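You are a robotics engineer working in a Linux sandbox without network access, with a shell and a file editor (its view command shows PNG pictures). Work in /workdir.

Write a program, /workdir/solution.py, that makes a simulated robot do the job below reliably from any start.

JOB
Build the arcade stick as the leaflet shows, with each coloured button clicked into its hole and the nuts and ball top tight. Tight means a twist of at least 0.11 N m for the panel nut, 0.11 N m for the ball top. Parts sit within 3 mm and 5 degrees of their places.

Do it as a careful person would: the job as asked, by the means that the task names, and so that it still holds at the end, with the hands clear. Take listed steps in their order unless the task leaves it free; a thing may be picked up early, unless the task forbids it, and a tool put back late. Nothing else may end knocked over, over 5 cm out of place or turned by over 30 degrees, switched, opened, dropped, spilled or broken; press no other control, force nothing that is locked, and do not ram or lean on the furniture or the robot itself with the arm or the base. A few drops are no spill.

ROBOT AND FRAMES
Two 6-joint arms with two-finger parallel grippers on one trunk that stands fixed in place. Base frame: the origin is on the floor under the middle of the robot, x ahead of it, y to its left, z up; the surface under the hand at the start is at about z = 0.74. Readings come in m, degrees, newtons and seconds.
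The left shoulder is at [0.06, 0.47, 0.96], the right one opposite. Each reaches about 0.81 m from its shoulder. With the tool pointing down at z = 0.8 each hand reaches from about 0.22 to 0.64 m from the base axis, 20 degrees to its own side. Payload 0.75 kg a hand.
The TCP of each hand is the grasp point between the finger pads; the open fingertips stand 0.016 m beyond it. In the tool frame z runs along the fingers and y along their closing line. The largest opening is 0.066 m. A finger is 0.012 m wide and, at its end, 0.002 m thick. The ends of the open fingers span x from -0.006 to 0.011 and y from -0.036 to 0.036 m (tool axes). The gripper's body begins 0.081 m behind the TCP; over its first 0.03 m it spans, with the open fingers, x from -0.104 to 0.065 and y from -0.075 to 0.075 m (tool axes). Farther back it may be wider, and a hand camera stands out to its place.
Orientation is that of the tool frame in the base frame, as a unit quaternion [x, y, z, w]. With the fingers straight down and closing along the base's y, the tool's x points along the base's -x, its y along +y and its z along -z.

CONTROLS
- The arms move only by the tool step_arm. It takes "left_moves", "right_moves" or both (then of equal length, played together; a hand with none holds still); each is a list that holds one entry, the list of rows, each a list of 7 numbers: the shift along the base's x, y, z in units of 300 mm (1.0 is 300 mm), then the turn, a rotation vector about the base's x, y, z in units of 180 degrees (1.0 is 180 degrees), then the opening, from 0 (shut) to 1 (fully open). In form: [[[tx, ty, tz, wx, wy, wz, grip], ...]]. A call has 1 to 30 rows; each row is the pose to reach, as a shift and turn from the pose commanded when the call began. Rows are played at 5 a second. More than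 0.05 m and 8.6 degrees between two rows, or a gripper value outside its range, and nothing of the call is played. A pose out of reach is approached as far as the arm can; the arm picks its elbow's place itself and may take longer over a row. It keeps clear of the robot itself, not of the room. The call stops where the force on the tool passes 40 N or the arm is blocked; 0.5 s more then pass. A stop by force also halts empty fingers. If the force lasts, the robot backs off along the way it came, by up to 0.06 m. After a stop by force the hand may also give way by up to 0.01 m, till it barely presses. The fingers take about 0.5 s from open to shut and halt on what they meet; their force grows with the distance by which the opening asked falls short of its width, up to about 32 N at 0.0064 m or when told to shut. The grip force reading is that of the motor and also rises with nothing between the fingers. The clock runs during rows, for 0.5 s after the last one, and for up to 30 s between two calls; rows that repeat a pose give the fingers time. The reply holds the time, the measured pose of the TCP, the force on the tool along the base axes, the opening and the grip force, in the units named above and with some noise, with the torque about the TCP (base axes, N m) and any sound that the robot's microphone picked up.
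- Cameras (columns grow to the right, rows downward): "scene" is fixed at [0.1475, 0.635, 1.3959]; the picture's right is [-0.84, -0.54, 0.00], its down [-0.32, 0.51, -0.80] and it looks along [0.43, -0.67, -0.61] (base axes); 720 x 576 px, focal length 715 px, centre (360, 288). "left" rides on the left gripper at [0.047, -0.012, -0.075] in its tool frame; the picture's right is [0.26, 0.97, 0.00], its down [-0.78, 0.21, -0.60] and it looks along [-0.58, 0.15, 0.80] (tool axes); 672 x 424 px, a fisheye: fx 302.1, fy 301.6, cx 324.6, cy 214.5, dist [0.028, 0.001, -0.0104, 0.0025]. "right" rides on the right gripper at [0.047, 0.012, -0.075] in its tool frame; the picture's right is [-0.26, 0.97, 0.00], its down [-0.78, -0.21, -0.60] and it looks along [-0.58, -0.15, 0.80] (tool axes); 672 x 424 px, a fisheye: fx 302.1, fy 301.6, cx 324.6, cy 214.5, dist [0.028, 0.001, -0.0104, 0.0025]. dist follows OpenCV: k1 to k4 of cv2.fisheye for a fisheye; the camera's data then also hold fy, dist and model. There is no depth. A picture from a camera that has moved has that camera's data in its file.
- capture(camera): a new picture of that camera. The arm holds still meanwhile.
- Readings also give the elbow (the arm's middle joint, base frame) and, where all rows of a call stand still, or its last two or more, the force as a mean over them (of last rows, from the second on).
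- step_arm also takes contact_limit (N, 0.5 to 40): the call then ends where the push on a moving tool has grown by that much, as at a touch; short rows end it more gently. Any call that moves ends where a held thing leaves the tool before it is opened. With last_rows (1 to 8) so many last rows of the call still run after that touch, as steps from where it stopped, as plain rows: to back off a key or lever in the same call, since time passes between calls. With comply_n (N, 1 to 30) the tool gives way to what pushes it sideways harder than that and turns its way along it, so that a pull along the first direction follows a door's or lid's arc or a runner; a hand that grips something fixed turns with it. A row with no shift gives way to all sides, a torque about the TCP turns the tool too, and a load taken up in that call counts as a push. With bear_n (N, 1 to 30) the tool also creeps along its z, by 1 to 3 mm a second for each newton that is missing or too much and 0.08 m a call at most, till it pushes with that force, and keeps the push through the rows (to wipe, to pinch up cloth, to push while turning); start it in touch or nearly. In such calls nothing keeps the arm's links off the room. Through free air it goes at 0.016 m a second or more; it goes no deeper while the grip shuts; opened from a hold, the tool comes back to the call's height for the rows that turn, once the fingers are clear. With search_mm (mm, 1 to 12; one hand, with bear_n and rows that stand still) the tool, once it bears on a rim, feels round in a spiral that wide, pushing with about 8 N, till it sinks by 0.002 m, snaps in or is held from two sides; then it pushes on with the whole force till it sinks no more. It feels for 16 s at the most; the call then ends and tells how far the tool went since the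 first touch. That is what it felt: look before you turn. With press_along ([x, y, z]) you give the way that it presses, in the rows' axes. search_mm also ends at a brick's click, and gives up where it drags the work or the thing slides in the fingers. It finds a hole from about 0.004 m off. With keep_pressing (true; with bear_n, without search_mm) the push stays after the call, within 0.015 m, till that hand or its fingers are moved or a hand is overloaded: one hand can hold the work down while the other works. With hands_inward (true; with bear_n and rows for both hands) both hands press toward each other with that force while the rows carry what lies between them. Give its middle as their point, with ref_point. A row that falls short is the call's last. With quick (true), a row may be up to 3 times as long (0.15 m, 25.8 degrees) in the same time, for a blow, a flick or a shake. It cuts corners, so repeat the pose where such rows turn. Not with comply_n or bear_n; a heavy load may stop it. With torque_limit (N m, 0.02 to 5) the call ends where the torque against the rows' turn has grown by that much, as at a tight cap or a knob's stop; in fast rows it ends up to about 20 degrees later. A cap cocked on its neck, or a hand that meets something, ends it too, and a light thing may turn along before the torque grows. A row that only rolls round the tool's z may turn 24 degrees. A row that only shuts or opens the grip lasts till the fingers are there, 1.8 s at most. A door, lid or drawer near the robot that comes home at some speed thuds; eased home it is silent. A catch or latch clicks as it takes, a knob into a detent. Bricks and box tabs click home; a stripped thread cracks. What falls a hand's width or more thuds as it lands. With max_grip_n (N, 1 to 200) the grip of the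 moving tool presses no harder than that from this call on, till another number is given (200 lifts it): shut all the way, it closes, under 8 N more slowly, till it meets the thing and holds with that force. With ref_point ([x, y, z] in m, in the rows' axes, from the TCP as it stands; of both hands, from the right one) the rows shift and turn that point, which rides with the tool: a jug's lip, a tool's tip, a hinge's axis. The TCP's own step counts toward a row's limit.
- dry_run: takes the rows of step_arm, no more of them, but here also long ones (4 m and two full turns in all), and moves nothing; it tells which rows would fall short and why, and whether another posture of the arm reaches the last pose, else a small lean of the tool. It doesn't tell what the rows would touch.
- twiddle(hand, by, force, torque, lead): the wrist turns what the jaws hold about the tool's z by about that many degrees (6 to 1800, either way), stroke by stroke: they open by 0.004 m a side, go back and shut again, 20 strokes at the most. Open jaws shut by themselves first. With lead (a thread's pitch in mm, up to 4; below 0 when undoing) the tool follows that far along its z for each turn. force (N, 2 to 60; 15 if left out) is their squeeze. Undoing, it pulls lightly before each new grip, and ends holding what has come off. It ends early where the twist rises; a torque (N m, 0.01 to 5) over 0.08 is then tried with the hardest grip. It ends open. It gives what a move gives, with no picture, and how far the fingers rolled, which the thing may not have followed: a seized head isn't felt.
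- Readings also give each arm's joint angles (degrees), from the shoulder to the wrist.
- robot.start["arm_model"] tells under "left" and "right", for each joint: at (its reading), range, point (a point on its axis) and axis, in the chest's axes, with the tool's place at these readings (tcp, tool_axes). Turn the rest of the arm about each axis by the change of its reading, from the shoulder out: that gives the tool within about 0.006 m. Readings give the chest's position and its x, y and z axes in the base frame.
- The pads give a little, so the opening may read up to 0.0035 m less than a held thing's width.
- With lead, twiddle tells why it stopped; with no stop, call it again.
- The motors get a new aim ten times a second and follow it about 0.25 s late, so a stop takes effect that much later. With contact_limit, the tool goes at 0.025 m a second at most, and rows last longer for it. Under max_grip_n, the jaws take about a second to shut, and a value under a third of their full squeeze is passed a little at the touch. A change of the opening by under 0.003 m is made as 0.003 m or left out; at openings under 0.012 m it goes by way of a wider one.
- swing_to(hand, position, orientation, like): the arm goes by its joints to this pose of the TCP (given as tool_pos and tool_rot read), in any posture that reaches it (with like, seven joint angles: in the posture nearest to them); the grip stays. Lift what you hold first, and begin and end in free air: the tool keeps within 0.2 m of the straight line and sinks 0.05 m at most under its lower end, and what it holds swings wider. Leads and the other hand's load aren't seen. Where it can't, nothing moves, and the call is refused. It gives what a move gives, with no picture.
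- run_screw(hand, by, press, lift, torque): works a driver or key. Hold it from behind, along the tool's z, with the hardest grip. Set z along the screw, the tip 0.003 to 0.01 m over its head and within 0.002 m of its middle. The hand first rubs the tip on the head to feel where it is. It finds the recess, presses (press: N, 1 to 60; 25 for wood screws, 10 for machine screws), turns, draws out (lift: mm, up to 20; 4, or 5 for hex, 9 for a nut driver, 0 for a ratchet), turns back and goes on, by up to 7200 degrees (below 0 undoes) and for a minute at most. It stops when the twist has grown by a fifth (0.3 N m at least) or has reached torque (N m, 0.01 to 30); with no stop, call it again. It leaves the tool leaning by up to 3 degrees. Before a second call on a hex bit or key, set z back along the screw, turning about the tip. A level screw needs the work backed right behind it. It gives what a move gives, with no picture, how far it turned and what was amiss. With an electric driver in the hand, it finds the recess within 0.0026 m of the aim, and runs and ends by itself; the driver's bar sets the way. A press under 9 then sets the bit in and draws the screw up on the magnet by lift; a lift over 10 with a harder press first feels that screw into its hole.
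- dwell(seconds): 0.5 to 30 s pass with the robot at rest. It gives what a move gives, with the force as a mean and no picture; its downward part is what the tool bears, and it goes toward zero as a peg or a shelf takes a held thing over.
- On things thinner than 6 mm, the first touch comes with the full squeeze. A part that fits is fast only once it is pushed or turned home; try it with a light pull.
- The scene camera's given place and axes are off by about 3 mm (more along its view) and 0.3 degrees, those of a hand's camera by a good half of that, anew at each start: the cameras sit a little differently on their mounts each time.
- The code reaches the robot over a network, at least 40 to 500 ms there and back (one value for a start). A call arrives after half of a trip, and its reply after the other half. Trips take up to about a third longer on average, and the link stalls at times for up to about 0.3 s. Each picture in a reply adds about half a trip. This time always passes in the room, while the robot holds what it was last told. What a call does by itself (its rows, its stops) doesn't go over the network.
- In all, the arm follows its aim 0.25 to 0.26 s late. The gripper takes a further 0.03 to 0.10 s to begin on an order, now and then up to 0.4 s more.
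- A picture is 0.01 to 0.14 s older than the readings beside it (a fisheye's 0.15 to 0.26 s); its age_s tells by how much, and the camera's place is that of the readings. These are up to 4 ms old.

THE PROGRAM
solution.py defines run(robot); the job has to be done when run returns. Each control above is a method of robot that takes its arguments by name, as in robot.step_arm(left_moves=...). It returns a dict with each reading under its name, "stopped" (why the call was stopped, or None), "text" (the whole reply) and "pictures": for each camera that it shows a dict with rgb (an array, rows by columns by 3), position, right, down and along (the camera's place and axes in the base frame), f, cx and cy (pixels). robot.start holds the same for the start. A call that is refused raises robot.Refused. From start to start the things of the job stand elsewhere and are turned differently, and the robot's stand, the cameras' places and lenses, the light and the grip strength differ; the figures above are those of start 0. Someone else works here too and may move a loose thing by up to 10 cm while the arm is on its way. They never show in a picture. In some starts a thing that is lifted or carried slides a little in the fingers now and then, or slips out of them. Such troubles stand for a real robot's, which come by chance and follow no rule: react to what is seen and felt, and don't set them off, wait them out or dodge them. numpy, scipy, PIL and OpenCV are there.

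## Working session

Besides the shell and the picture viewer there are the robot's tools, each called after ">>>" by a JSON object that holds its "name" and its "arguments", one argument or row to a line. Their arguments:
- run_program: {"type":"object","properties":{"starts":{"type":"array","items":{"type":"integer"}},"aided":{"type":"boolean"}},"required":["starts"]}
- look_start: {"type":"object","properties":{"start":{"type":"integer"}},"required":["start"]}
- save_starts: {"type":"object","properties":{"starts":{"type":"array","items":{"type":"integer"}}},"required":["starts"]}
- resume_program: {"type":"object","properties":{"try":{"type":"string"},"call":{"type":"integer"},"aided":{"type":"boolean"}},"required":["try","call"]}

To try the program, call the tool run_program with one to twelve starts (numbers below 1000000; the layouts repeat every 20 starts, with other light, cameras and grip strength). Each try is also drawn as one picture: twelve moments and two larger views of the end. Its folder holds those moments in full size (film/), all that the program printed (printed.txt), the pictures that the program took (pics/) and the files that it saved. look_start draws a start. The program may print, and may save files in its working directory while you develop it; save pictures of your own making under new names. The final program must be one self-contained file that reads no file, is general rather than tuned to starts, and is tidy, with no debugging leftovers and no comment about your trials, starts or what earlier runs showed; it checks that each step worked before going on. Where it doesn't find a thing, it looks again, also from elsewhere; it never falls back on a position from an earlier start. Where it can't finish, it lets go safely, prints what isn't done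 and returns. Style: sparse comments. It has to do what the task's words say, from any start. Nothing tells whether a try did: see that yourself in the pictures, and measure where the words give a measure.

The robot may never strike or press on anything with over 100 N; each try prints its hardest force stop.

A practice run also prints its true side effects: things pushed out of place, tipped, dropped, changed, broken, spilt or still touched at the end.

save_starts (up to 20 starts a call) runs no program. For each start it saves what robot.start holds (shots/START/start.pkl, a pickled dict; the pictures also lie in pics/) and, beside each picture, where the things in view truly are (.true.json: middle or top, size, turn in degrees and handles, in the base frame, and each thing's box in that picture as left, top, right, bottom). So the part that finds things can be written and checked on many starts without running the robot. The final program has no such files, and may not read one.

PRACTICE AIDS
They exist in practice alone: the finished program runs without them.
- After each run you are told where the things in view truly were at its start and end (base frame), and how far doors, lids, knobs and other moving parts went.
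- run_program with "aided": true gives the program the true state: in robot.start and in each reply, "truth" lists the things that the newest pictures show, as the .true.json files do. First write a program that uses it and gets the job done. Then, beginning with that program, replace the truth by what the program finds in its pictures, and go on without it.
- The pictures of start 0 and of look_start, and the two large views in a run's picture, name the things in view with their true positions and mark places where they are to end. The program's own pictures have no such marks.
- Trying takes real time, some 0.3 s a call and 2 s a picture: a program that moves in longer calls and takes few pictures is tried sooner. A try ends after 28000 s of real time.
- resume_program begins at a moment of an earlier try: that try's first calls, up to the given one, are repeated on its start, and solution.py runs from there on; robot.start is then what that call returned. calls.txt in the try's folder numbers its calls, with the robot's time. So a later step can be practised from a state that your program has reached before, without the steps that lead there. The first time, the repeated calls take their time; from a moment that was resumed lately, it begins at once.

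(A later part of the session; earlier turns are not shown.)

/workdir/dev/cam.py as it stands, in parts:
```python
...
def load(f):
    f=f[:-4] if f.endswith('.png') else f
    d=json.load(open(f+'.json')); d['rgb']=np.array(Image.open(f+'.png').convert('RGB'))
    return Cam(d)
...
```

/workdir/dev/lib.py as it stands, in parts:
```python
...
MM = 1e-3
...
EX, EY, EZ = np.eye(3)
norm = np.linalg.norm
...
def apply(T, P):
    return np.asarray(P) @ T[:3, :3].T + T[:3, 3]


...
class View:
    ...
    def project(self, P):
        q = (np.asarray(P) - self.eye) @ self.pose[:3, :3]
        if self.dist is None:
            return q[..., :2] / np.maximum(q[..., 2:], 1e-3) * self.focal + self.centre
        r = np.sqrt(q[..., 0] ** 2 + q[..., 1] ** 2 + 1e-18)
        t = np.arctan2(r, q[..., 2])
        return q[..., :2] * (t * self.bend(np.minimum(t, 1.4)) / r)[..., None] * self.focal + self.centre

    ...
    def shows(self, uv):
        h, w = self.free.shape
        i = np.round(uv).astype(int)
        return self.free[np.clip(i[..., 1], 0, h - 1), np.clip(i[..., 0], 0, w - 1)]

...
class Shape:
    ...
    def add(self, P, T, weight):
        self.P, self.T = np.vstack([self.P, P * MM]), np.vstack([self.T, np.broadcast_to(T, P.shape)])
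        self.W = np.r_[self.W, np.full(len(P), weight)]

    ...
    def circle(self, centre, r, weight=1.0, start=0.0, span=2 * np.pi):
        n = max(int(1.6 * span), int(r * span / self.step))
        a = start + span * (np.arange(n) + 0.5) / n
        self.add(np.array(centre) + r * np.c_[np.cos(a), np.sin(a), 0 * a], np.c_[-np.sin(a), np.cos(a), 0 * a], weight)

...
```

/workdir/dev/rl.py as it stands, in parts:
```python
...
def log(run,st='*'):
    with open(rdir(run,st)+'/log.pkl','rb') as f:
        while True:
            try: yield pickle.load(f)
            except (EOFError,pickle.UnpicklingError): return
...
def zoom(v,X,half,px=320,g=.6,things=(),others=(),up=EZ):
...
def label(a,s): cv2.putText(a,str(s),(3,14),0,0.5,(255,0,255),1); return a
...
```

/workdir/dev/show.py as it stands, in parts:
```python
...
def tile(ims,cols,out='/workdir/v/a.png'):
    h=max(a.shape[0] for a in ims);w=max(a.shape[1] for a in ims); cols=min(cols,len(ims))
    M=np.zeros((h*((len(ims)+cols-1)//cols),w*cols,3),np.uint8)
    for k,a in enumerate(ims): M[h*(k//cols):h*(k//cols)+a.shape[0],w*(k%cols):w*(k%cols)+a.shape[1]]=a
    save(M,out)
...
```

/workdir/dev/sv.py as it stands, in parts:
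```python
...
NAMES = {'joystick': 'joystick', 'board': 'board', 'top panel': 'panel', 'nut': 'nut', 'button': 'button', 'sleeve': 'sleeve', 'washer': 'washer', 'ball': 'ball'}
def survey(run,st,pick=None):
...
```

```bash
cd /workdir/dev; for f in harness.py common.py s1.py rl.py sv.py t57.py r8.py r3a.py e7.py; do echo "#### $f"; cat $f; done
```

```text
#### harness.py


import pickle as _pickle, sys as _sys, time as _time
LOG = []
_out = open('out.txt', 'w')
np.set_printoptions(precision=2, suppress=True, linewidth=220)
def say(*a):
    print(len(Spy.calls), *a, file=_out); _out.flush()
def keep(tag, **kw):
    kw = {k: (dict(rgb=v.rgb, pose=v.pose.copy(), focal=v.focal, centre=v.centre, dist=v.dist, free=np.packbits(v.free), tool=getattr(v, 'tool', None), width=getattr(v, 'width', None)) if isinstance(v, View) else copy.deepcopy(v)) for k, v in kw.items()}
    _pickle.dump((tag, len(Spy.calls), kw), _log); _log.flush()
_log = open('log.pkl', 'wb')
def mmdeg(d): return np.r_[d[:3] * 1e3, d[3:] / DEG]
class Spy:
    calls = []
    def __init__(s, robot): s.robot = robot; s.start = robot.start; s.Refused = robot.Refused; s.truth = robot.start.get('truth'); s.clock = 0
    def __getattr__(s, name):
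        def call(**kw):
            r = getattr(s.robot, name)(**kw); Spy.calls.append(name)
            if r.get('truth'): s.truth = r['truth']
            s.clock = r.get('clock', s.clock)
            extra = [l for l in r['text'].split('\n') if (l.split(':')[0] not in r or 'heard' in l) and 'joints allow' not in l]
            if name != 'capture' and (extra or r['stopped']): say('   >>', name, r['stopped'], extra)
            keep('call', name=name, kw=kw, reply={k: v for k, v in r.items() if k != 'pictures'})
            return r
        return call
#### common.py

CELL = []
def K(p): return apply(inv(CELL[0].bench.pose), p) * 1e3
def note(tag, *a):
    if tag == 'look':
        arm, v, f = a
        say('look', arm.name, K(arm.at), *(('innov', mmdeg(-f.d), 'n %d sh %.2f' % (f.count, f.share), 'sd', np.sqrt(np.diag(f.cov))[:3] * 1e3) if f else ()), '' if v.sure else 'BAD')
        w = copy.copy(v)
        if v.sure: w.pose = inv(moved(np.eye(4), f.d, f.pivot)) @ v.pose
        c = CELL[0]
        keep('look', view=w, hand=arm.name, q=arm.q, sure=v.sure, kit=c.bench.pose, case=c.case.pose, parts=[(p.kind, p.pose, p.colour, p.fitted) for p in c.parts])
    elif tag == 'refit':
        p, vs, f = a
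        say('  refit', p.kind, *((mmdeg(f.d), 'n %d sh %.2f' % (f.count, f.share), 'sd', mmdeg(np.sqrt(np.diag(f.cov))), '->', K(moved(p.pose, f.d, f.pivot)[:3, 3])) if f else ('none',)))
        if f: keep('refit', kind=p.kind, before=p.pose, pose=moved(p.pose, f.d, f.pivot))
    elif tag == 'at pick': say('  at pick err', mmdeg(gap(a[0].pose, a[1])), a[2])
    elif tag == 'shut': say('  shut width %.1f of %.1f' % (a[0].width * 1e3, a[1].width * 1e3), a[0].reply[a[0].name + '_grasp_force'])
    elif tag == 'sink': say('sink', K(a[0] / 1e3), *a[1:])
    else: say(tag, *a)
#### s1.py

def run(robot):
    robot = Spy(robot); c = Cell(robot); CELL.append(c); keep('truth', truth=robot.truth)
    V = c.prepare()
    for x, y in ((40, -230), (40, -360), (-80, -380), (-80, -250), (-80, -120), (-190, -300), (-190, -150), (-200, -20)):
        V.append(c.glance(c.right, c.place(x, y, 760), .25, 0, 0, 0))
    for x, y, lean, roll, twist in ((-170, -40, 30, 0, 0), (-140, -230, 30, 0, 50), (0, -260, 30, 0, -40), (-60, -340, 25, 0, 30), (-150, -120, 25, 0, -45)):
        V.append(c.glance(c.right, c.place(x, y, 760), .23, lean, roll, twist))
    for x, y, lean, roll, twist in ((-170, 30, 10, 0, 0), (-150, -100, 40, 0, 0)):
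        V.append(c.glance(c.left, c.place(x, y, 760), .25, lean, roll, twist))
    c.park(c.left)
    p = robot.capture(camera='scene')['pictures']['scene']
    keep('scene', view=View(p, frame(p['position'], np.transpose([p['right'], p['down'], p['along']]))))
    keep('arms', arms=[{k: v for k, v in vars(a).items() if k not in ('robot', 'reply')} for a in c.arms])
#### rl.py
from lib import *
import pickle,glob
from show import tile,gam,save
np.set_printoptions(precision=2,suppress=True,linewidth=220)
def rdir(run,st='*'): return sorted(glob.glob(f'/workdir/runs/{run:03d}_start{st}'))[0]
def log(run,st='*'):
    with open(rdir(run,st)+'/log.pkl','rb') as f:
        while True:
            try: yield pickle.load(f)
            except (EOFError,pickle.UnpicklingError): return
def mkview(d):
    v=View(dict(rgb=d['rgb'],f=d['focal'][0],fy=d['focal'][1],cx=d['centre'][0],cy=d['centre'][1],dist=d['dist'],model='fisheye' if d['dist'] is not None else None),d['pose'])
    v.free=np.unpackbits(d['free'])[:v.free.size].reshape(v.free.shape).astype(bool); v.tool=d['tool']; v.width=d['width']; return v
def entries(run,st='*',tag=None): return [(t,n,kw) for t,n,kw in log(run,st) if t!='call' and (tag is None or t==tag)]
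def mmdeg(d): return np.r_[d[:3]*1e3,d[3:]/DEG]
def zoom(v,X,half,px=320,g=.6,things=(),others=(),up=EZ):
    X=np.array(X,float); d=unit(X-v.eye); ex=unit(np.cross(d,up)); ey=np.cross(d,ex); s=2*half/px; o=X-ex*half-ey*half
    G=o+np.arange(px)[None,:,None]*ex*s+np.arange(px)[:,None,None]*ey*s
    a=gam(cv2.remap(v.rgb,v.project(G).astype(np.float32),None,cv2.INTER_CUBIC),g)
    if things:
        P=seen_edges(v,things,others)[0]; r=P-v.eye; Q=v.eye+r*(((X-v.eye)@d)/(r@d))[:,None]-o
        for u in np.c_[Q@ex,Q@ey]/s:
            if np.abs(u).max()<3000: cv2.circle(a,tuple(np.round(u*16).astype(int)),18,(255,0,255),-1,cv2.LINE_AA,4)
    return a
def overlay(v,things=(),others=(),scale=1,g=.7,mask=False):
    a=cv2.resize(gam(v.rgb,g),None,fx=scale,fy=scale,interpolation=cv2.INTER_CUBIC)
    if mask:
        m=cv2.resize(v.free.astype(np.uint8),a.shape[1::-1]); a[cv2.morphologyEx(m,cv2.MORPH_GRADIENT,np.ones((2,2),np.uint8))>0]=(0,255,0)
    if things:
        for u in v.project(seen_edges(v,things,others)[0]): cv2.circle(a,tuple(np.round(((u+.5)*scale-.5)*16).astype(int)),14,(255,0,255),-1,cv2.LINE_AA,4)
    return a
def label(a,s): cv2.putText(a,str(s),(3,14),0,0.5,(255,0,255),1); return a
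class Fake:
    def __init__(s,st): s.start=pickle.load(open(f'/workdir/shots/{st%20}/start.pkl','rb'))
#### sv.py
from rl import *
NAMES = {'joystick': 'joystick', 'board': 'board', 'top panel': 'panel', 'nut': 'nut', 'button': 'button', 'sleeve': 'sleeve', 'washer': 'washer', 'ball': 'ball'}
def survey(run,st,pick=None):
    L=list(log(run,st)); looks=[kw for t,n,kw in L if t=='look']; kit=looks[0]['kit']
    V=[mkview(kw['view']) for k,kw in enumerate(looks) if pick is None or k in pick]
    T0=[kw['truth'] for t,n,kw in L if t=='truth'][0]; b=[t for t in T0 if t['name']=='top panel'][0]['centre']; o=np.array([b[0]+.035,b[1]-.238,0])
    truth=[]
    for T in [kw['reply'].get('truth') or [] for t,n,kw in L if t=='call'][::-1]+[T0]:
        for t in T:
            k=[v for n,v in NAMES.items() if n in t['name']]
            if not k: continue
            c=(np.array(t['centre'])-o)*1e3
            if all(u['kind']!=k[0] or (norm(u['c']-c)>8 and k[0] in('nut','button')) for u in truth): truth.append(dict(kind=k[0],colour=t['name'].split()[0],c=c,tilt=t['tilt'],yaw=t['yaw']))
    return V,kit,truth
def fixed(kit): return [Thing(k,s,kit) for k,s in (('case',case_shape()),('bench',bench_shape()),('room',room_shape()))]
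#### t57.py
from sv import *
import time,sys,lib
def nt(tag,*a):
    if tag=='blob' and len(sys.argv)>2: print('    ',(apply(inv(kit),a[0])*1e3).round(),a[1],[(p.kind,round(p.share,2),round(p.merit),round(angle(p.axis,EZ)/DEG)) for p in a[2]],'%.1f'%(time.time()-t))
lib.note=nt
for run,st in eval(sys.argv[1]):
    V,kit,truth=survey(run,st,range(6,25) if run<31 else None); F=fixed(kit); t=time.time()
    xs,ys=np.arange(-270,100,3),np.arange(-480,160,3)
    N=[]
    for k,pose in (('board',frame((-.15,.09,.76))),('washer',frame((-.167,-.165,.76))),('panel',frame((-.035,.238,.7635)))):
        p=Thing(k,SHAPES[k],kit@pose); W=best_views(V,p.middle,p.size,F); q=polish(p,W,F,spread((2,2,1),(1,1,1.5))) if W else None; N.append(q or p)
        if len(sys.argv)>2: print(k,len(W),q and (round(q.share,2),apply(inv(kit),q.at)*1e3))
    P=find_parts(V,F+N,['button']*8+['nut']*4+['sleeve','ball','joystick'],apply(kit,grid(xs,ys,[760])*MM).reshape(len(xs),len(ys),3))
    pickle.dump((kit,[(p.kind,p.colour,p.pose) for p in N+P]),open(f'found_{st%20}.pkl','wb'))
    out=[]
    for p in P:
        c=apply(inv(kit),p.middle)*1e3; u=min([u for u in truth if u['kind']==p.kind],key=lambda u:norm(u['c']-c),default=None); tilt=angle(p.axis,EZ)/DEG
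        d=norm(u['c']-c) if u else 99
        if d<15: 
            u['hit']=1
            if d>3 or abs(tilt-u['tilt'])>4 or p.share<.47 or (p.kind=='button' and p.colour!=u['colour']): out.append(f"{p.kind} {p.colour} d{d:.1f} t{tilt:.0f}/{u['tilt']} s{p.share:.2f}")
        else: out.append(f"[{p.kind} {p.colour} z{c[2]:.1f} t{tilt:.0f} s{p.share:.2f}]")
    print(st,len(P),'%.0fs'%(time.time()-t),'; '.join(out),'MISSED',[(u['kind'],u['c'].round(),u['tilt']) for u in truth if 'hit' not in u and u['kind'] in('button','nut','sleeve','ball','joystick')],flush=True)
#### r8.py

def shaft(d, arm, views):
    j = d.of('joystick')[0]; j.pose = frame((.002, .07, .757))
    d.refit(j, views, spread((1.5, 1.5, .3), (.5, .5, 0)), .2); top = apply(j.pose, (0, 0, .088)); say('SHAFT', top * 1e3, j.axis)
    return top

def turns(d, arm, goal, p):
    runs = [[]]
    for a in range(180, -181, -5):
        T = goal @ frame(R=rot(EZ * a * DEG)) @ inv(arm.grasp)
        if min(arm.room(T), arm.room(shifted(T, 0.03 * EZ))) > 3 * DEG and (not runs[-1] or norm(arm.inverse(T) - last) < .5): runs[-1].append(goal @ frame(R=rot(EZ * a * DEG))); last = arm.inverse(T)
        else: runs.append([])
    return max(runs, key=len)

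def run(robot):
    d = restore(robot); arm = d.right
    d.bench.shape = Shape(); d.bench.shape.solid((-204.5, 94.5), (-329.6, 329.6), (740, 749.7)); d.bench.shape.line((0,0,700),(1,0,700))
    def find():
        views = []
        for p, least, roll, twist in (((-.005, .06, .875), 30, 0, -20), ((-.01, .055, .87), 45, 0, 30), ((-.02, .05, .865), 45, 180, 0)):
            try: d.travel(arm, d.outward(arm, p, least, roll, twist), .05); views.append(d.look(arm))
            except Trouble as t: say(t)
        return shaft(d, arm, views)
    top = find()
    p = d.of('sleeve')[0]; p.pose = frame((-.101, -.072, .75))
    arm, goal = d.fetch(p, frame((*top[:2], .845)), [arm]); goal[2, 3] = .8
    run = turns(d, arm, shifted(goal, .03 * EZ), p); goal = shifted(run[len(run) // 2], -.03 * EZ); mouth = .045
    d.travel(arm, shifted(goal @ inv(arm.grasp), (mouth + .012) * EZ)); d.check_grasp(arm, d.look(arm))
    arm.settle(shifted(goal @ inv(arm.grasp), (mouth + .006) * EZ), 1 * MM, [arm.grasp[:3, 3]], 4); d.check_grasp(arm, d.look(arm))
    checkpoint(d, 'sleeve')
    say('SEAT', d.seat(arm, shifted(goal, .02 * EZ), mouth - .02, .5 * MM, [(0, 0, 0)])); d.look(arm, False); d.tell(p)
    d.release(arm); p.pose = goal; v = d.look(arm); d.refit(p, [v], spread((1, 1, 3), 1)); d.tell(p)
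    top = find()
    p = Thing('ball', SHAPES['ball'], frame((-.1675, -.317, .75))); d.parts.append(p)
    arm, goal = d.fetch(p, frame((*top[:2], .842)), [arm])
    run = turns(d, arm, goal, p); goal = run[0]; say('RUN', len(run))
    d.travel(arm, shifted(goal @ inv(arm.grasp), .015 * EZ)); d.check_grasp(arm, d.look(arm))
    arm.settle(shifted(goal @ inv(arm.grasp), .009 * EZ), 1 * MM, [arm.grasp[:3, 3]], 4); d.check_grasp(arm, d.look(arm))
    arm.settle(shifted(goal @ inv(arm.grasp), .006 * EZ), .4 * MM, [arm.grasp[:3, 3]], 8); say('rel', mmdeg(gap(p.pose, goal)))
    checkpoint(d, 'ball')
    arm.sink((goal @ inv(arm.grasp))[2, 3] - .004, 2 * MM, 2 * MM); say('  BLOCK rel', mmdeg(gap(p.pose, goal)))
    z = p.at[2] - goal[2, 3]
    arm.follow([arm.joints(shifted(g, z * EZ) @ inv(arm.grasp)) for g in run[1:]], free=False); say('  TURNED rel', mmdeg(gap(p.pose, run[-1])), arm.force)
    d.look(arm, False)
    z0 = arm.at[2]; arm.move(shifted(arm.pose, .006 * EZ), .02, free=False); say('  PULL', (arm.at[2] - z0) * 1e3, arm.force)
    arm.move(shifted(run[-1], z * EZ) @ inv(arm.grasp), .02, free=False); say('  back', mmdeg(gap(p.pose, run[-1])), arm.force)
    arm.held = None; arm.jaws(.044, rows=3); p.pose = frame((*top[:2], p.at[2]))
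    def shot(tag):
        v = d.look(arm, False); d.refit(p, [v], spread((1.5, 1.5, 1.5), 0)); say('   SHOT', tag, p.at * 1e3)
    shot('released'); checkpoint(d, 'on')
    run = sweep(arm, p, d.obstacles(p)); say(len(run), angle(run[0].pose[:3, 2], -EZ) / DEG)
    arm.move(shifted(arm.pose, .035 * EZ))
    T = frame(p.at) @ run[-1].pose
    d.travel(arm, shifted(T, .03 * EZ), .044); arm.move(T, .03); stops = 0
    for k in range(45):
        ok = stroke(d, arm, p, run, 15, torque_limit=0.15)
        if k % 4 == 0 or not ok: arm.jaws(.044, rows=1); shot(k); p.pose = frame(p.at)
        stops += not ok
        if stops == 3: break
    arm.jaws(.044, rows=1); arm.move(shifted(arm.pose, .035 * EZ)); d.park(arm)
#### r3a.py

def shot(d, arm, part, tag=''):
    v = d.look(arm, False); old = part.pose
    d.refit(part, [v], spread((.2, .2, 1.5), (.5, .5, 0))); say('   SHOT', tag, part.at * 1e3, part.axis); d.tell(part); part.pose = frame((*old[:2, 3], part.at[2]))

def stroke(d, arm, part, run, force, **opt):
    poses = [frame(part.at) @ g.pose for g in run]
    path = [arm.joints(T) for T in poses]
    arm.follow(path[::-1][1:], part.shape.bounds[1][0] * 2 + .009, rest=False, free=False, wait=True)
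    e0 = gap(arm.pose, poses[0])
    arm.jaws(0, force, 1)
    e1 = gap(arm.pose, poses[0]); w = arm.width
    ok = arm.follow(path[1:], rest=False, free=False, **opt)
    say('stroke', ok, 'start', mmdeg(e0)[:3], 'shut', mmdeg(e1)[:3], '%.1f' % (w * 1e3), 'end', mmdeg(gap(arm.pose, poses[-1])), arm.force, arm.reply[arm.name + '_ft_torque'], arm.reply[arm.name + '_grasp_force'])
    part.pose = shifted(part.pose, -EZ * 0)
    return ok

#### e7.py


def three(d):
    for kind, goal, hover, mouth, within, pts in (('joystick', frame((.002, .07, .757)), .034, .015, .45, [(-22, -22, 0), (22, 22, 0), (22, -22, 0), (-22, 22, 0)]),
                                  ('board', frame((-.048, -.030, .764)), .026, .008, .7, [(0, 38, 0), (0, -38, 0)]),
                                  ('panel', frame((0, 0, .8), rot(-EZ * np.pi / 2)), .06, .012, .8, [(y, x, 0) for x, y in STUDS])):
        p = d.of(kind)[0]
        arm, goal = d.fetch(p, goal); d.tell(p)
        d.travel(arm, shifted(goal @ inv(arm.grasp), hover * EZ))
        d.check_grasp(arm, d.look(arm))
        arm.move(shifted(goal @ inv(arm.grasp), (mouth + .007) * EZ), .04)
        d.check_grasp(arm, d.look(arm))
        say('SEATED', d.seat(arm, goal, mouth, within * MM, np.array(pts) * MM))
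        d.check_grasp(arm, d.look(arm)); say('  rel goal', mmdeg(gap(p.pose, goal))); d.tell(p)
        d.release(arm)
        d.refit(p, [d.look(arm)], spread(2, 2)); say('  END rel goal', mmdeg(gap(p.pose, goal))); d.tell(p)
        p.fitted = True
```

View /workdir/start0/pics/000_scene.png

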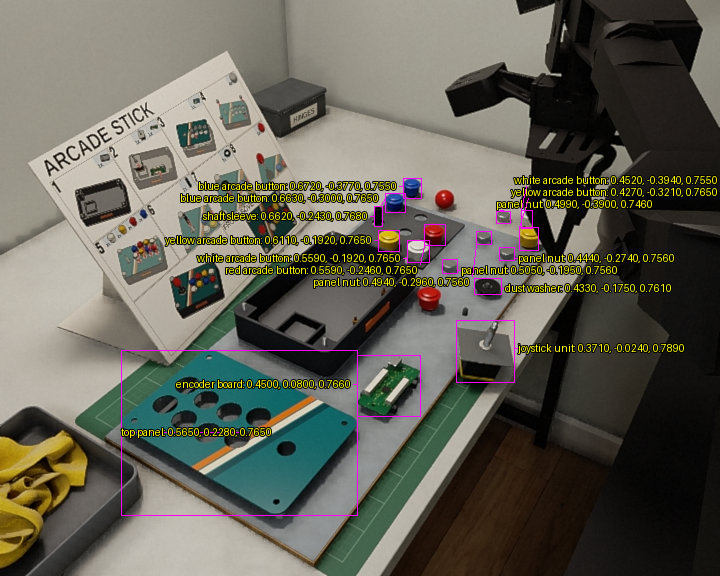

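```bash
cd /workdir/dev; cat show.py; ls /workdir/runs | tail -14; du -sh /workdir/runs; df -h /workdir | tail -1; sed -n 1,60p common_v2.py; cat /workdir/runs/030_start40/out.txt | head -40
```

```text
import sys
from cam import *
from PIL import ImageDraw
def show(run,ids,cols=3,scale=1,crop=None,g=1.0,out='/workdir/v/a.png'):
    P=pics(run); ims=[]
    if ids is None: ids=list(P)
    for i in ids:
        a=P[i]['rgb']
        if crop: a=a[crop[1]:crop[3],crop[0]:crop[2]]
        a=cv2.resize(gam(a,g),None,fx=scale,fy=scale,interpolation=cv2.INTER_CUBIC); cv2.putText(a,str(i),(3,16),0,0.55,(255,0,255),2); ims.append(a)
    tile(ims,cols,out)
def tile(ims,cols,out='/workdir/v/a.png'):
    h=max(a.shape[0] for a in ims);w=max(a.shape[1] for a in ims); cols=min(cols,len(ims))
    M=np.zeros((h*((len(ims)+cols-1)//cols),w*cols,3),np.uint8)
    for k,a in enumerate(ims): M[h*(k//cols):h*(k//cols)+a.shape[0],w*(k%cols):w*(k%cols)+a.shape[1]]=a
    save(M,out)
if __name__=='__main__':
    kw=dict(a.split('=') for a in sys.argv[2:]); kw={k:eval(v) for k,v in kw.items()}
    ids=kw.pop('ids',None)
    if isinstance(ids,str): ids=[i for i,p in pics(int(sys.argv[1])).items() if p['cam']==ids]
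    show(int(sys.argv[1]),ids,**kw)
027_start2
028_start43
028_start44
029_start44
030_start40
030_start41
030_start42
030_start43
030_start45
030_start46
030_start47
030_start48
030_start49
030_start50
1.7G	/workdir/runs
/dev/vda        252G  3.2G   78G   4% /


NAMES = {'joystick': 'joystick', 'board': 'board', 'top panel': 'panel', 'nut': 'nut', 'button': 'button', 'sleeve': 'sleeve', 'washer': 'washer', 'ball': 'ball'}
def note(tag, *a):
    if tag == 'look':
        arm, v, f = a
        say('look', arm.name, arm.at * 1e3, *(('innov', mmdeg(-f.d), 'n %d sh %.2f' % (f.count, f.share), 'sd', np.sqrt(np.diag(f.cov))[:3] * 1e3) if f else ()), '' if v.sure else 'BAD')
        w = copy.copy(v)
        if v.sure: w.pose = inv(moved(np.eye(4), f.d, f.pivot)) @ v.pose
        keep('look', view=w, hand=arm.name, q=arm.q, parts=[(p.kind, p.pose, p.colour) for p in CELL[0].parts])
    elif tag == 'refit':
        p, vs, f = a
        say('  refit', p.kind, *((mmdeg(f.d), 'n %d sh %.2f' % (f.count, f.share), 'sd', mmdeg(np.sqrt(np.diag(f.cov))), '->', moved(p.pose, f.d, f.pivot)[:3, 3] * 1e3) if f else ('none',)))
        if f: keep('refit', view=vs[0], kind=p.kind, before=p.pose, pose=moved(p.pose, f.d, f.pivot))
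    elif tag == 'at pick': say('  at pick err', mmdeg(gap(a[0].pose, a[1])), a[2])
    elif tag == 'shut': say('  shut width %.1f of %.1f' % (a[0].width * 1e3, a[1].width * 1e3), a[0].reply[a[0].name + '_grasp_force'])
    else: say(tag, *a)
CELL = []

class Dev(Cell):
    def __init__(self, robot, base=None):
        robot = Spy(robot)
        T = robot.start['truth']
        b = base or [t for t in T if t['name'] == 'top panel'][0]['centre']
        self.origin = np.array([b[0] + 0.035, b[1] - 0.238, 0])
        super().__init__(robot, self.origin); CELL.append(self)
        for t in T: self.parts.append(self.true_thing(t))
        for p in self.parts: p.fitted = p.kind == 'panel'
        for a in self.arms: a.take_over(self.home(a))

    def true_thing(self, t):
        k = [v for n, v in NAMES.items() if n in t['name']][0]; yaw = t['yaw'] + (90 if k in ('joystick', 'board') else 0)
        return Thing(k, SHAPES[k], frame(np.array(t['centre']) - self.origin - [0, 0, t['size'][2] / 2], rot(EZ * yaw * DEG)), t['name'].split()[0])

    def of(self, kind): return [p for p in self.parts if p.kind == kind]

    def tell(self, part):
        c = [(norm(self.true_thing(t).at - part.at), t) for t in self.robot.truth if part.kind in t['name']]
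        if c:
            t = min(c, key=lambda x: x[0])[1]; say('  TRUTH', t['name'], (np.array(t['centre']) - self.origin) * 1e3, t['yaw'], t['tilt'], t['foot_top_z'])

    def outward(self, a, p, least=0, roll=0, twist=0):
        way = heading(np.array(p) - a.shoulder) + twist * DEG
        for lean in range(least, 62, 2):
            T = frame(p, tool_turn(way, lean * DEG, roll * DEG))
            if a.room(T) > 0 and a.room(shifted(T, 0.03 * EZ)) > 0: return T
        raise Trouble('reach')

    def calibrate(self, a):
        s = a.side
        self.travel(a, self.outward(a, (-0.10, -0.16 * s, 0.90), 10))
        shots = []
        for w in (0.06, 0.025):
            a.jaws(w); shots.append((a.picture(), a.width))
        f = a.find_mount(shots); say('mount', a.name, mmdeg(f.d), f.share)
        a.jaws(0.05)
        for p, least, roll in (((0.0, -0.07 * s, 0.91), 10, 0), ((-0.05, -0.05 * s, 0.88), 25, 150 * s), ((0.04, -0.14 * s, 0.89), 0, -70 * s), ((0.06, -0.02 * s, 0.87), 35, 0), ((-0.06, -0.12 * s, 0.87), 0, 60 * s)):
            try: T = self.outward(a, p, least, roll)
            except Trouble: say('skip', p); continue
            self.travel(a, T); self.look(a)
8 mount 0.8069313655138893
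11 look left [-51.53  85.62 930.2 ] innov [ 9.66  3.78  0.52 -2.69  3.06  5.14] n 644 sh 0.70 sd [0.25 0.25 0.35] 
14 look left [-39.78  66.41 879.89] innov [ 0.01 -0.69  0.54  0.47  0.76  0.08] n 725 sh 0.78 sd [0.14 0.18 0.12] 
18 look left [-24.83 128.33 899.8 ] innov [-0.35 -0.13  0.63  0.12  0.24  0.06] n 697 sh 0.77 sd [0.22 0.1  0.18] 
21 look left [-50.78  42.47 882.53] innov [-0.99 -0.53 -0.05 -0.04 -0.29 -0.07] n 714 sh 0.75 sd [0.12 0.19 0.2 ] 
24 look left [-27.33 111.5  887.37] innov [ 0.06 -0.05 -0.09  0.08  0.07  0.08] n 587 sh 0.79 sd [0.22 0.17 0.35] 
32 mount 0.7879928259648218
35 look right [-54.79 -85.45 928.31] innov [ 3.83  1.09  7.51  2.92 -0.16  0.62] n 610 sh 0.64 sd [0.26 0.28 0.39] 
39 look right [-40.76 -62.67 881.08] innov [-0.45 -0.09 -1.3   0.2  -0.02  0.13] n 701 sh 0.73 sd [0.14 0.14 0.11] 
43 look right [ -25.2  -130.14  901.61] innov [-0.34 -1.33 -1.39  0.2  -0.19 -0.12] n 656 sh 0.58 sd [0.27 0.12 0.24] 
46 look right [-54.05 -43.88 880.89] innov [-0.17  0.41 -0.17  0.12 -0.06  0.05] n 681 sh 0.68 sd [0.11 0.19 0.19] 
49 look right [ -22.92 -104.29  890.94] innov [-1.28 -0.7  -0.45  0.13 -0.16 -0.05] n 524 sh 0.71 sd [0.23 0.14 0.21] 
52 look right [  -1.65 -243.4   918.74] innov [-0.    0.19 -0.87 -0.03 -0.21  0.  ] n 291 sh 0.65 sd [0.62 0.7  0.23] 
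55 look right [  10.49 -361.4   921.77] innov [ 0.37 -0.76 -0.1   0.07 -0.05  0.02] n 109 sh 0.58 sd [1.44 0.8  1.2 ] 
58 look right [ -95.16 -377.05  926.1 ] innov [ 1.54 -0.02 -1.85 -0.1   0.23  0.07] n 129 sh 0.68 sd [0.92 1.14 1.56] 
61 look right [ -96.85 -251.32  923.74] innov [ 1.96 -0.03  0.48  0.11  0.34  0.3 ] n 271 sh 0.48 sd [0.59 0.79 0.75] BAD
64 look right [ -95.78 -124.99  925.4 ] innov [ 0.32 -0.29 -0.19  0.09 -0.06  0.14] n 522 sh 0.53 sd [0.28 0.26 0.28] 
67 look right [-205.43 -300.96  928.01] innov [ 3.46  2.88 -1.21 -0.16  0.06  0.08] n 303 sh 0.55 sd [0.48 0.72 0.91] 
70 look right [-205.69 -156.06  923.1 ] innov [-1.55 -1.44  0.83  0.16  0.14  0.02] n 592 sh 0.55 sd [0.26 0.45 0.38] 
73 look right [-213.    -30.07  922.67] innov [ 0.16  1.08 -0.39  0.04  0.06 -0.25] n 530 sh 0.54 sd [0.27 0.47 0.44] 
76 look right [-225.39  -97.72  882.99] innov [-2.73  0.98  1.69 -0.13 -0.03 -0.09] n 417 sh 0.54 sd [0.19 0.75 0.52] 
76 odd 9 31.564302028895145
79 look right [-163.97 -307.15  883.  ] innov [-1.39 -0.98 -1.7   0.32 -0.27  0.13] n 453 sh 0.58 sd [0.34 0.24 0.42] 
82 look right [ -73.67 -221.63  880.39] innov [-0.4   0.16 -0.43 -0.08 -0.06 -0.09] n 308 sh 0.56 sd [0.32 0.42 0.21] 
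85 look right [-113.07 -385.62  887.42] innov [-1.01  0.47 -0.13  0.14  0.06 -0.09] n 225 sh 0.61 sd [0.67 0.35 0.6 ] 
88 look right [-221.05 -111.85  885.83] innov [-0.95 -0.99  0.46  0.06  0.13  0.17] n 317 sh 0.69 sd [0.17 0.54 0.45] 
93 look left [-201.54   58.63  917.52] innov [ 0.2   0.99 -0.97  0.02 -0.07  0.13] n 444 sh 0.57 sd [0.27 0.47 0.39] 
96 look left [-217.94   -8.5   878.32] innov [-1.27  1.46  0.17 -0.12  0.03 -0.08] n 507 sh 0.64 sd [0.31 0.52 0.33] 
```

```bash
cd /workdir/dev; cat > t59.py <<'E'
from sv import *
import sys
V,kit,truth=survey(int(sys.argv[1]),int(sys.argv[2]),eval(sys.argv[3]))
tile([label(gam(v.rgb,.8),k) for k,v in enumerate(V)],2)
for u in truth: print(u['kind'],u['colour'],u['c'].round(),u['tilt'],end='; ')
E
python3 t59.py 29 44 "(10,12,13,16,19,20)"
```

```text
board encoder [-150.   90.  766.] 0; joystick joystick [-239.   95.  788.] 13; panel top [-35. 238. 765.] 0; sleeve shaft [-142. -105.  768.] 0; washer dust [-167. -165.  761.] 0; nut panel [ -93. -148.  756.] 0; nut panel [-103. -199.  756.] 0; nut panel [-160. -299.  756.] 0; nut panel [-103. -305.  756.] 0; button blue [  70. -386.  755.] 180; button red [ -41. -236.  765.] 0; button yellow [ -19. -366.  755.] 82; button white [  13. -366.  755.] 0; button white [-105. -260.  765.] 0; button yellow [  11. -182.  765.] 0; button blue [  63. -182.  765.] 0; 
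```

View /workdir/v/a.png

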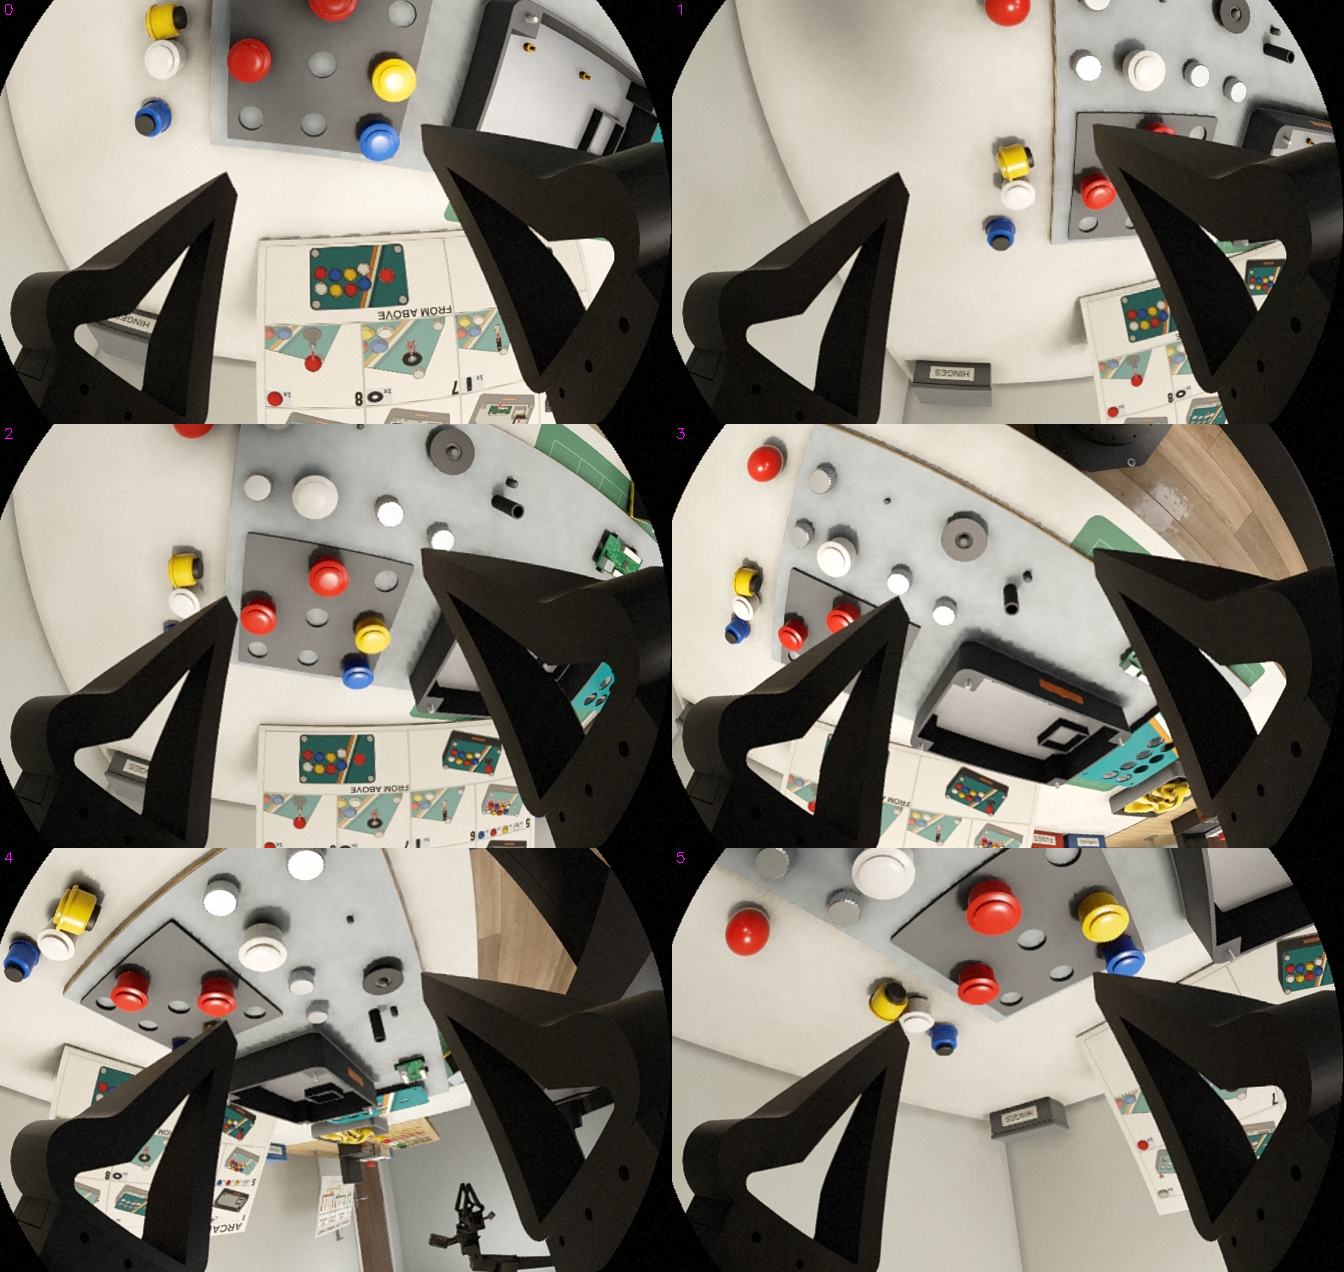

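```bash
cd /workdir/dev; cat > t60.py <<'E'
from sv import *
ims=[]
for run,st in ((29,44),(30,40),(30,43),(30,48),(30,50)):
    V,kit,truth=survey(run,st,(15,16,17,18,22,23,24,5,6,0))
    u=[u for u in truth if u['kind']=='joystick'][0]; X=apply(kit,u['c']*MM)-.01*EZ
    W=[v for v in V if v.shows(v.project(X))]; W=sorted(W,key=lambda v:norm(v.eye-X))[:5]
    row=[label(zoom(v,X,.07,220,.7),f"{st} t{u['tilt']} {norm(v.eye-X):.2f}") for v in W]
    ims+=row+[np.zeros((220,220,3),np.uint8)]*(5-len(row))
tile(ims,5)
E
python3 t60.py
```

```text
(no output)
```

View /workdir/v/a.png

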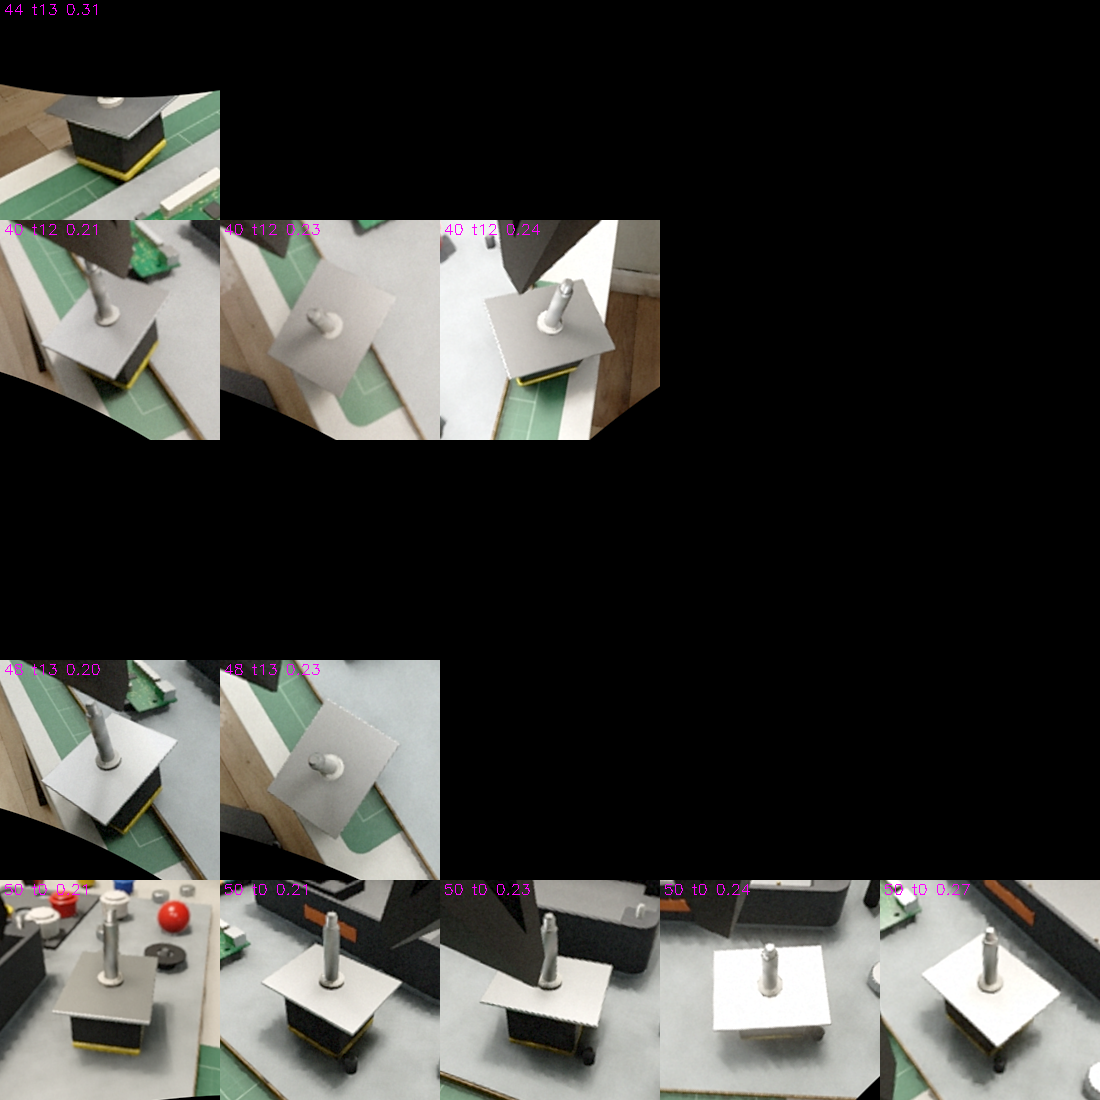

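```bash
cd /workdir/dev; cat > t61.py <<'E'
from sv import *
import json
img=np.full((480*2,760*2,3),255,np.uint8)
def px(c): return int((300-c[1])*2*.95),int((130-c[0])*2)
for x,y in (((-204.5,94.5),(-329.6,329.6)),((-78,78),(-118,118)),((-62,84),(-311,-159)),((-265,130),(-500,300))): cv2.rectangle(img,px((x[0],y[0])),px((x[1],y[1])),(150,150,150),1)
col=dict(joystick=(0,0,0),button=(255,0,0),nut=(0,150,0),sleeve=(0,0,255),ball=(255,0,255))
for st in range(20):
    T=[]
    for f in sorted(glob.glob(f'/workdir/shots/{st}/pics/*.true.json')):
        j=json.load(open(f)); T+=j if isinstance(j,list) else j.get('things',[])
    b=[t for t in T if t['name']=='top panel'][0]['centre']; o=np.array([b[0]+.035,b[1]-.238,0]); seen=[]; odd=[]
    for t in T:
        k=[v for n,v in NAMES.items() if n in t['name']]
        c=(np.array(t['centre'])-o)*1e3
        if k and k[0] in col and all(norm(c-s)>3 for s in seen):
            seen.append(c); cv2.circle(img,px(c),5,col[k[0]],-1 if t['tilt']<3 else 1)
            if t['tilt']>=3 or k[0] in('joystick','ball'): cv2.putText(img,str(st),np.add(px(c),(6,4)),0,.45,col[k[0]],1); odd.append(f"{k[0][:3]} {c.round().astype(int)} t{t['tilt']}")
    print(st,o[:2].round(2),len(seen),'; '.join(odd))
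L=[kw for t,n,kw in log(30,40) if t=='scene']; a=gam(L[0]['view']['rgb'],.8)
img=cv2.resize(img,None,fx=.7,fy=.7,interpolation=cv2.INTER_AREA); tile([img,a],2)
E
python3 t61.py
```

```text
0 [ 0.6  -0.01] 13 joy [-229  -14  789] t12
1 [ 0.55 -0.01] 13 joy [-181  -27  794] t0
2 [ 0.5  -0.01] 13 joy [-194  -40  794] t0
3 [ 0.5  -0.01] 13 joy [-231  -20  789] t34; but [-154 -361  755] t82
4 [ 0.55 -0.01] 13 joy [-239   95  788] t13; but [  70 -386  755] t180; but [ -19 -366  755] t82
5 [ 0.55 -0.01] 13 joy [-239  -29  788] t13
6 [ 0.5  -0.01] 13 joy [-200  -34  794] t0
7 [ 0.45 -0.01] 13 joy [-191  -67  794] t0; nut [  48 -337  752] t39; but [ -73 -343  757] t10
8 [ 0.6  -0.01] 13 joy [-230  -22  789] t13; nut [ -46 -338  751] t35
9 [ 0.5  -0.06] 13 joy [-164  -48  794] t0
10 [ 0.45 -0.01] 13 joy [-145  -66  794] t0
11 [ 0.5  -0.01] 13 joy [-226  -17  790] t14
12 [ 0.45 -0.06] 13 joy [-224  -22  790] t15
13 [ 0.55 -0.01] 13 joy [-235    5  784] t0
14 [ 0.5  -0.01] 13 joy [-201  -12  794] t0; but [ 115 -355  755] t82; but [-159 -367  755] t83
15 [ 0.5  -0.01] 13 joy [-150  -22  794] t0
16 [ 0.55 -0.01] 13 joy [-128  -17  794] t0; but [ -22 -343  756] t8
17 [ 0.5  -0.01] 13 joy [-276  -30  762] t90
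18 [ 0.5  -0.01] 13 joy [-150  -22  794] t0; but [  13 -182  767] t65
19 [ 0.5  -0.01] 13 joy [-195  -63  794] t0
```

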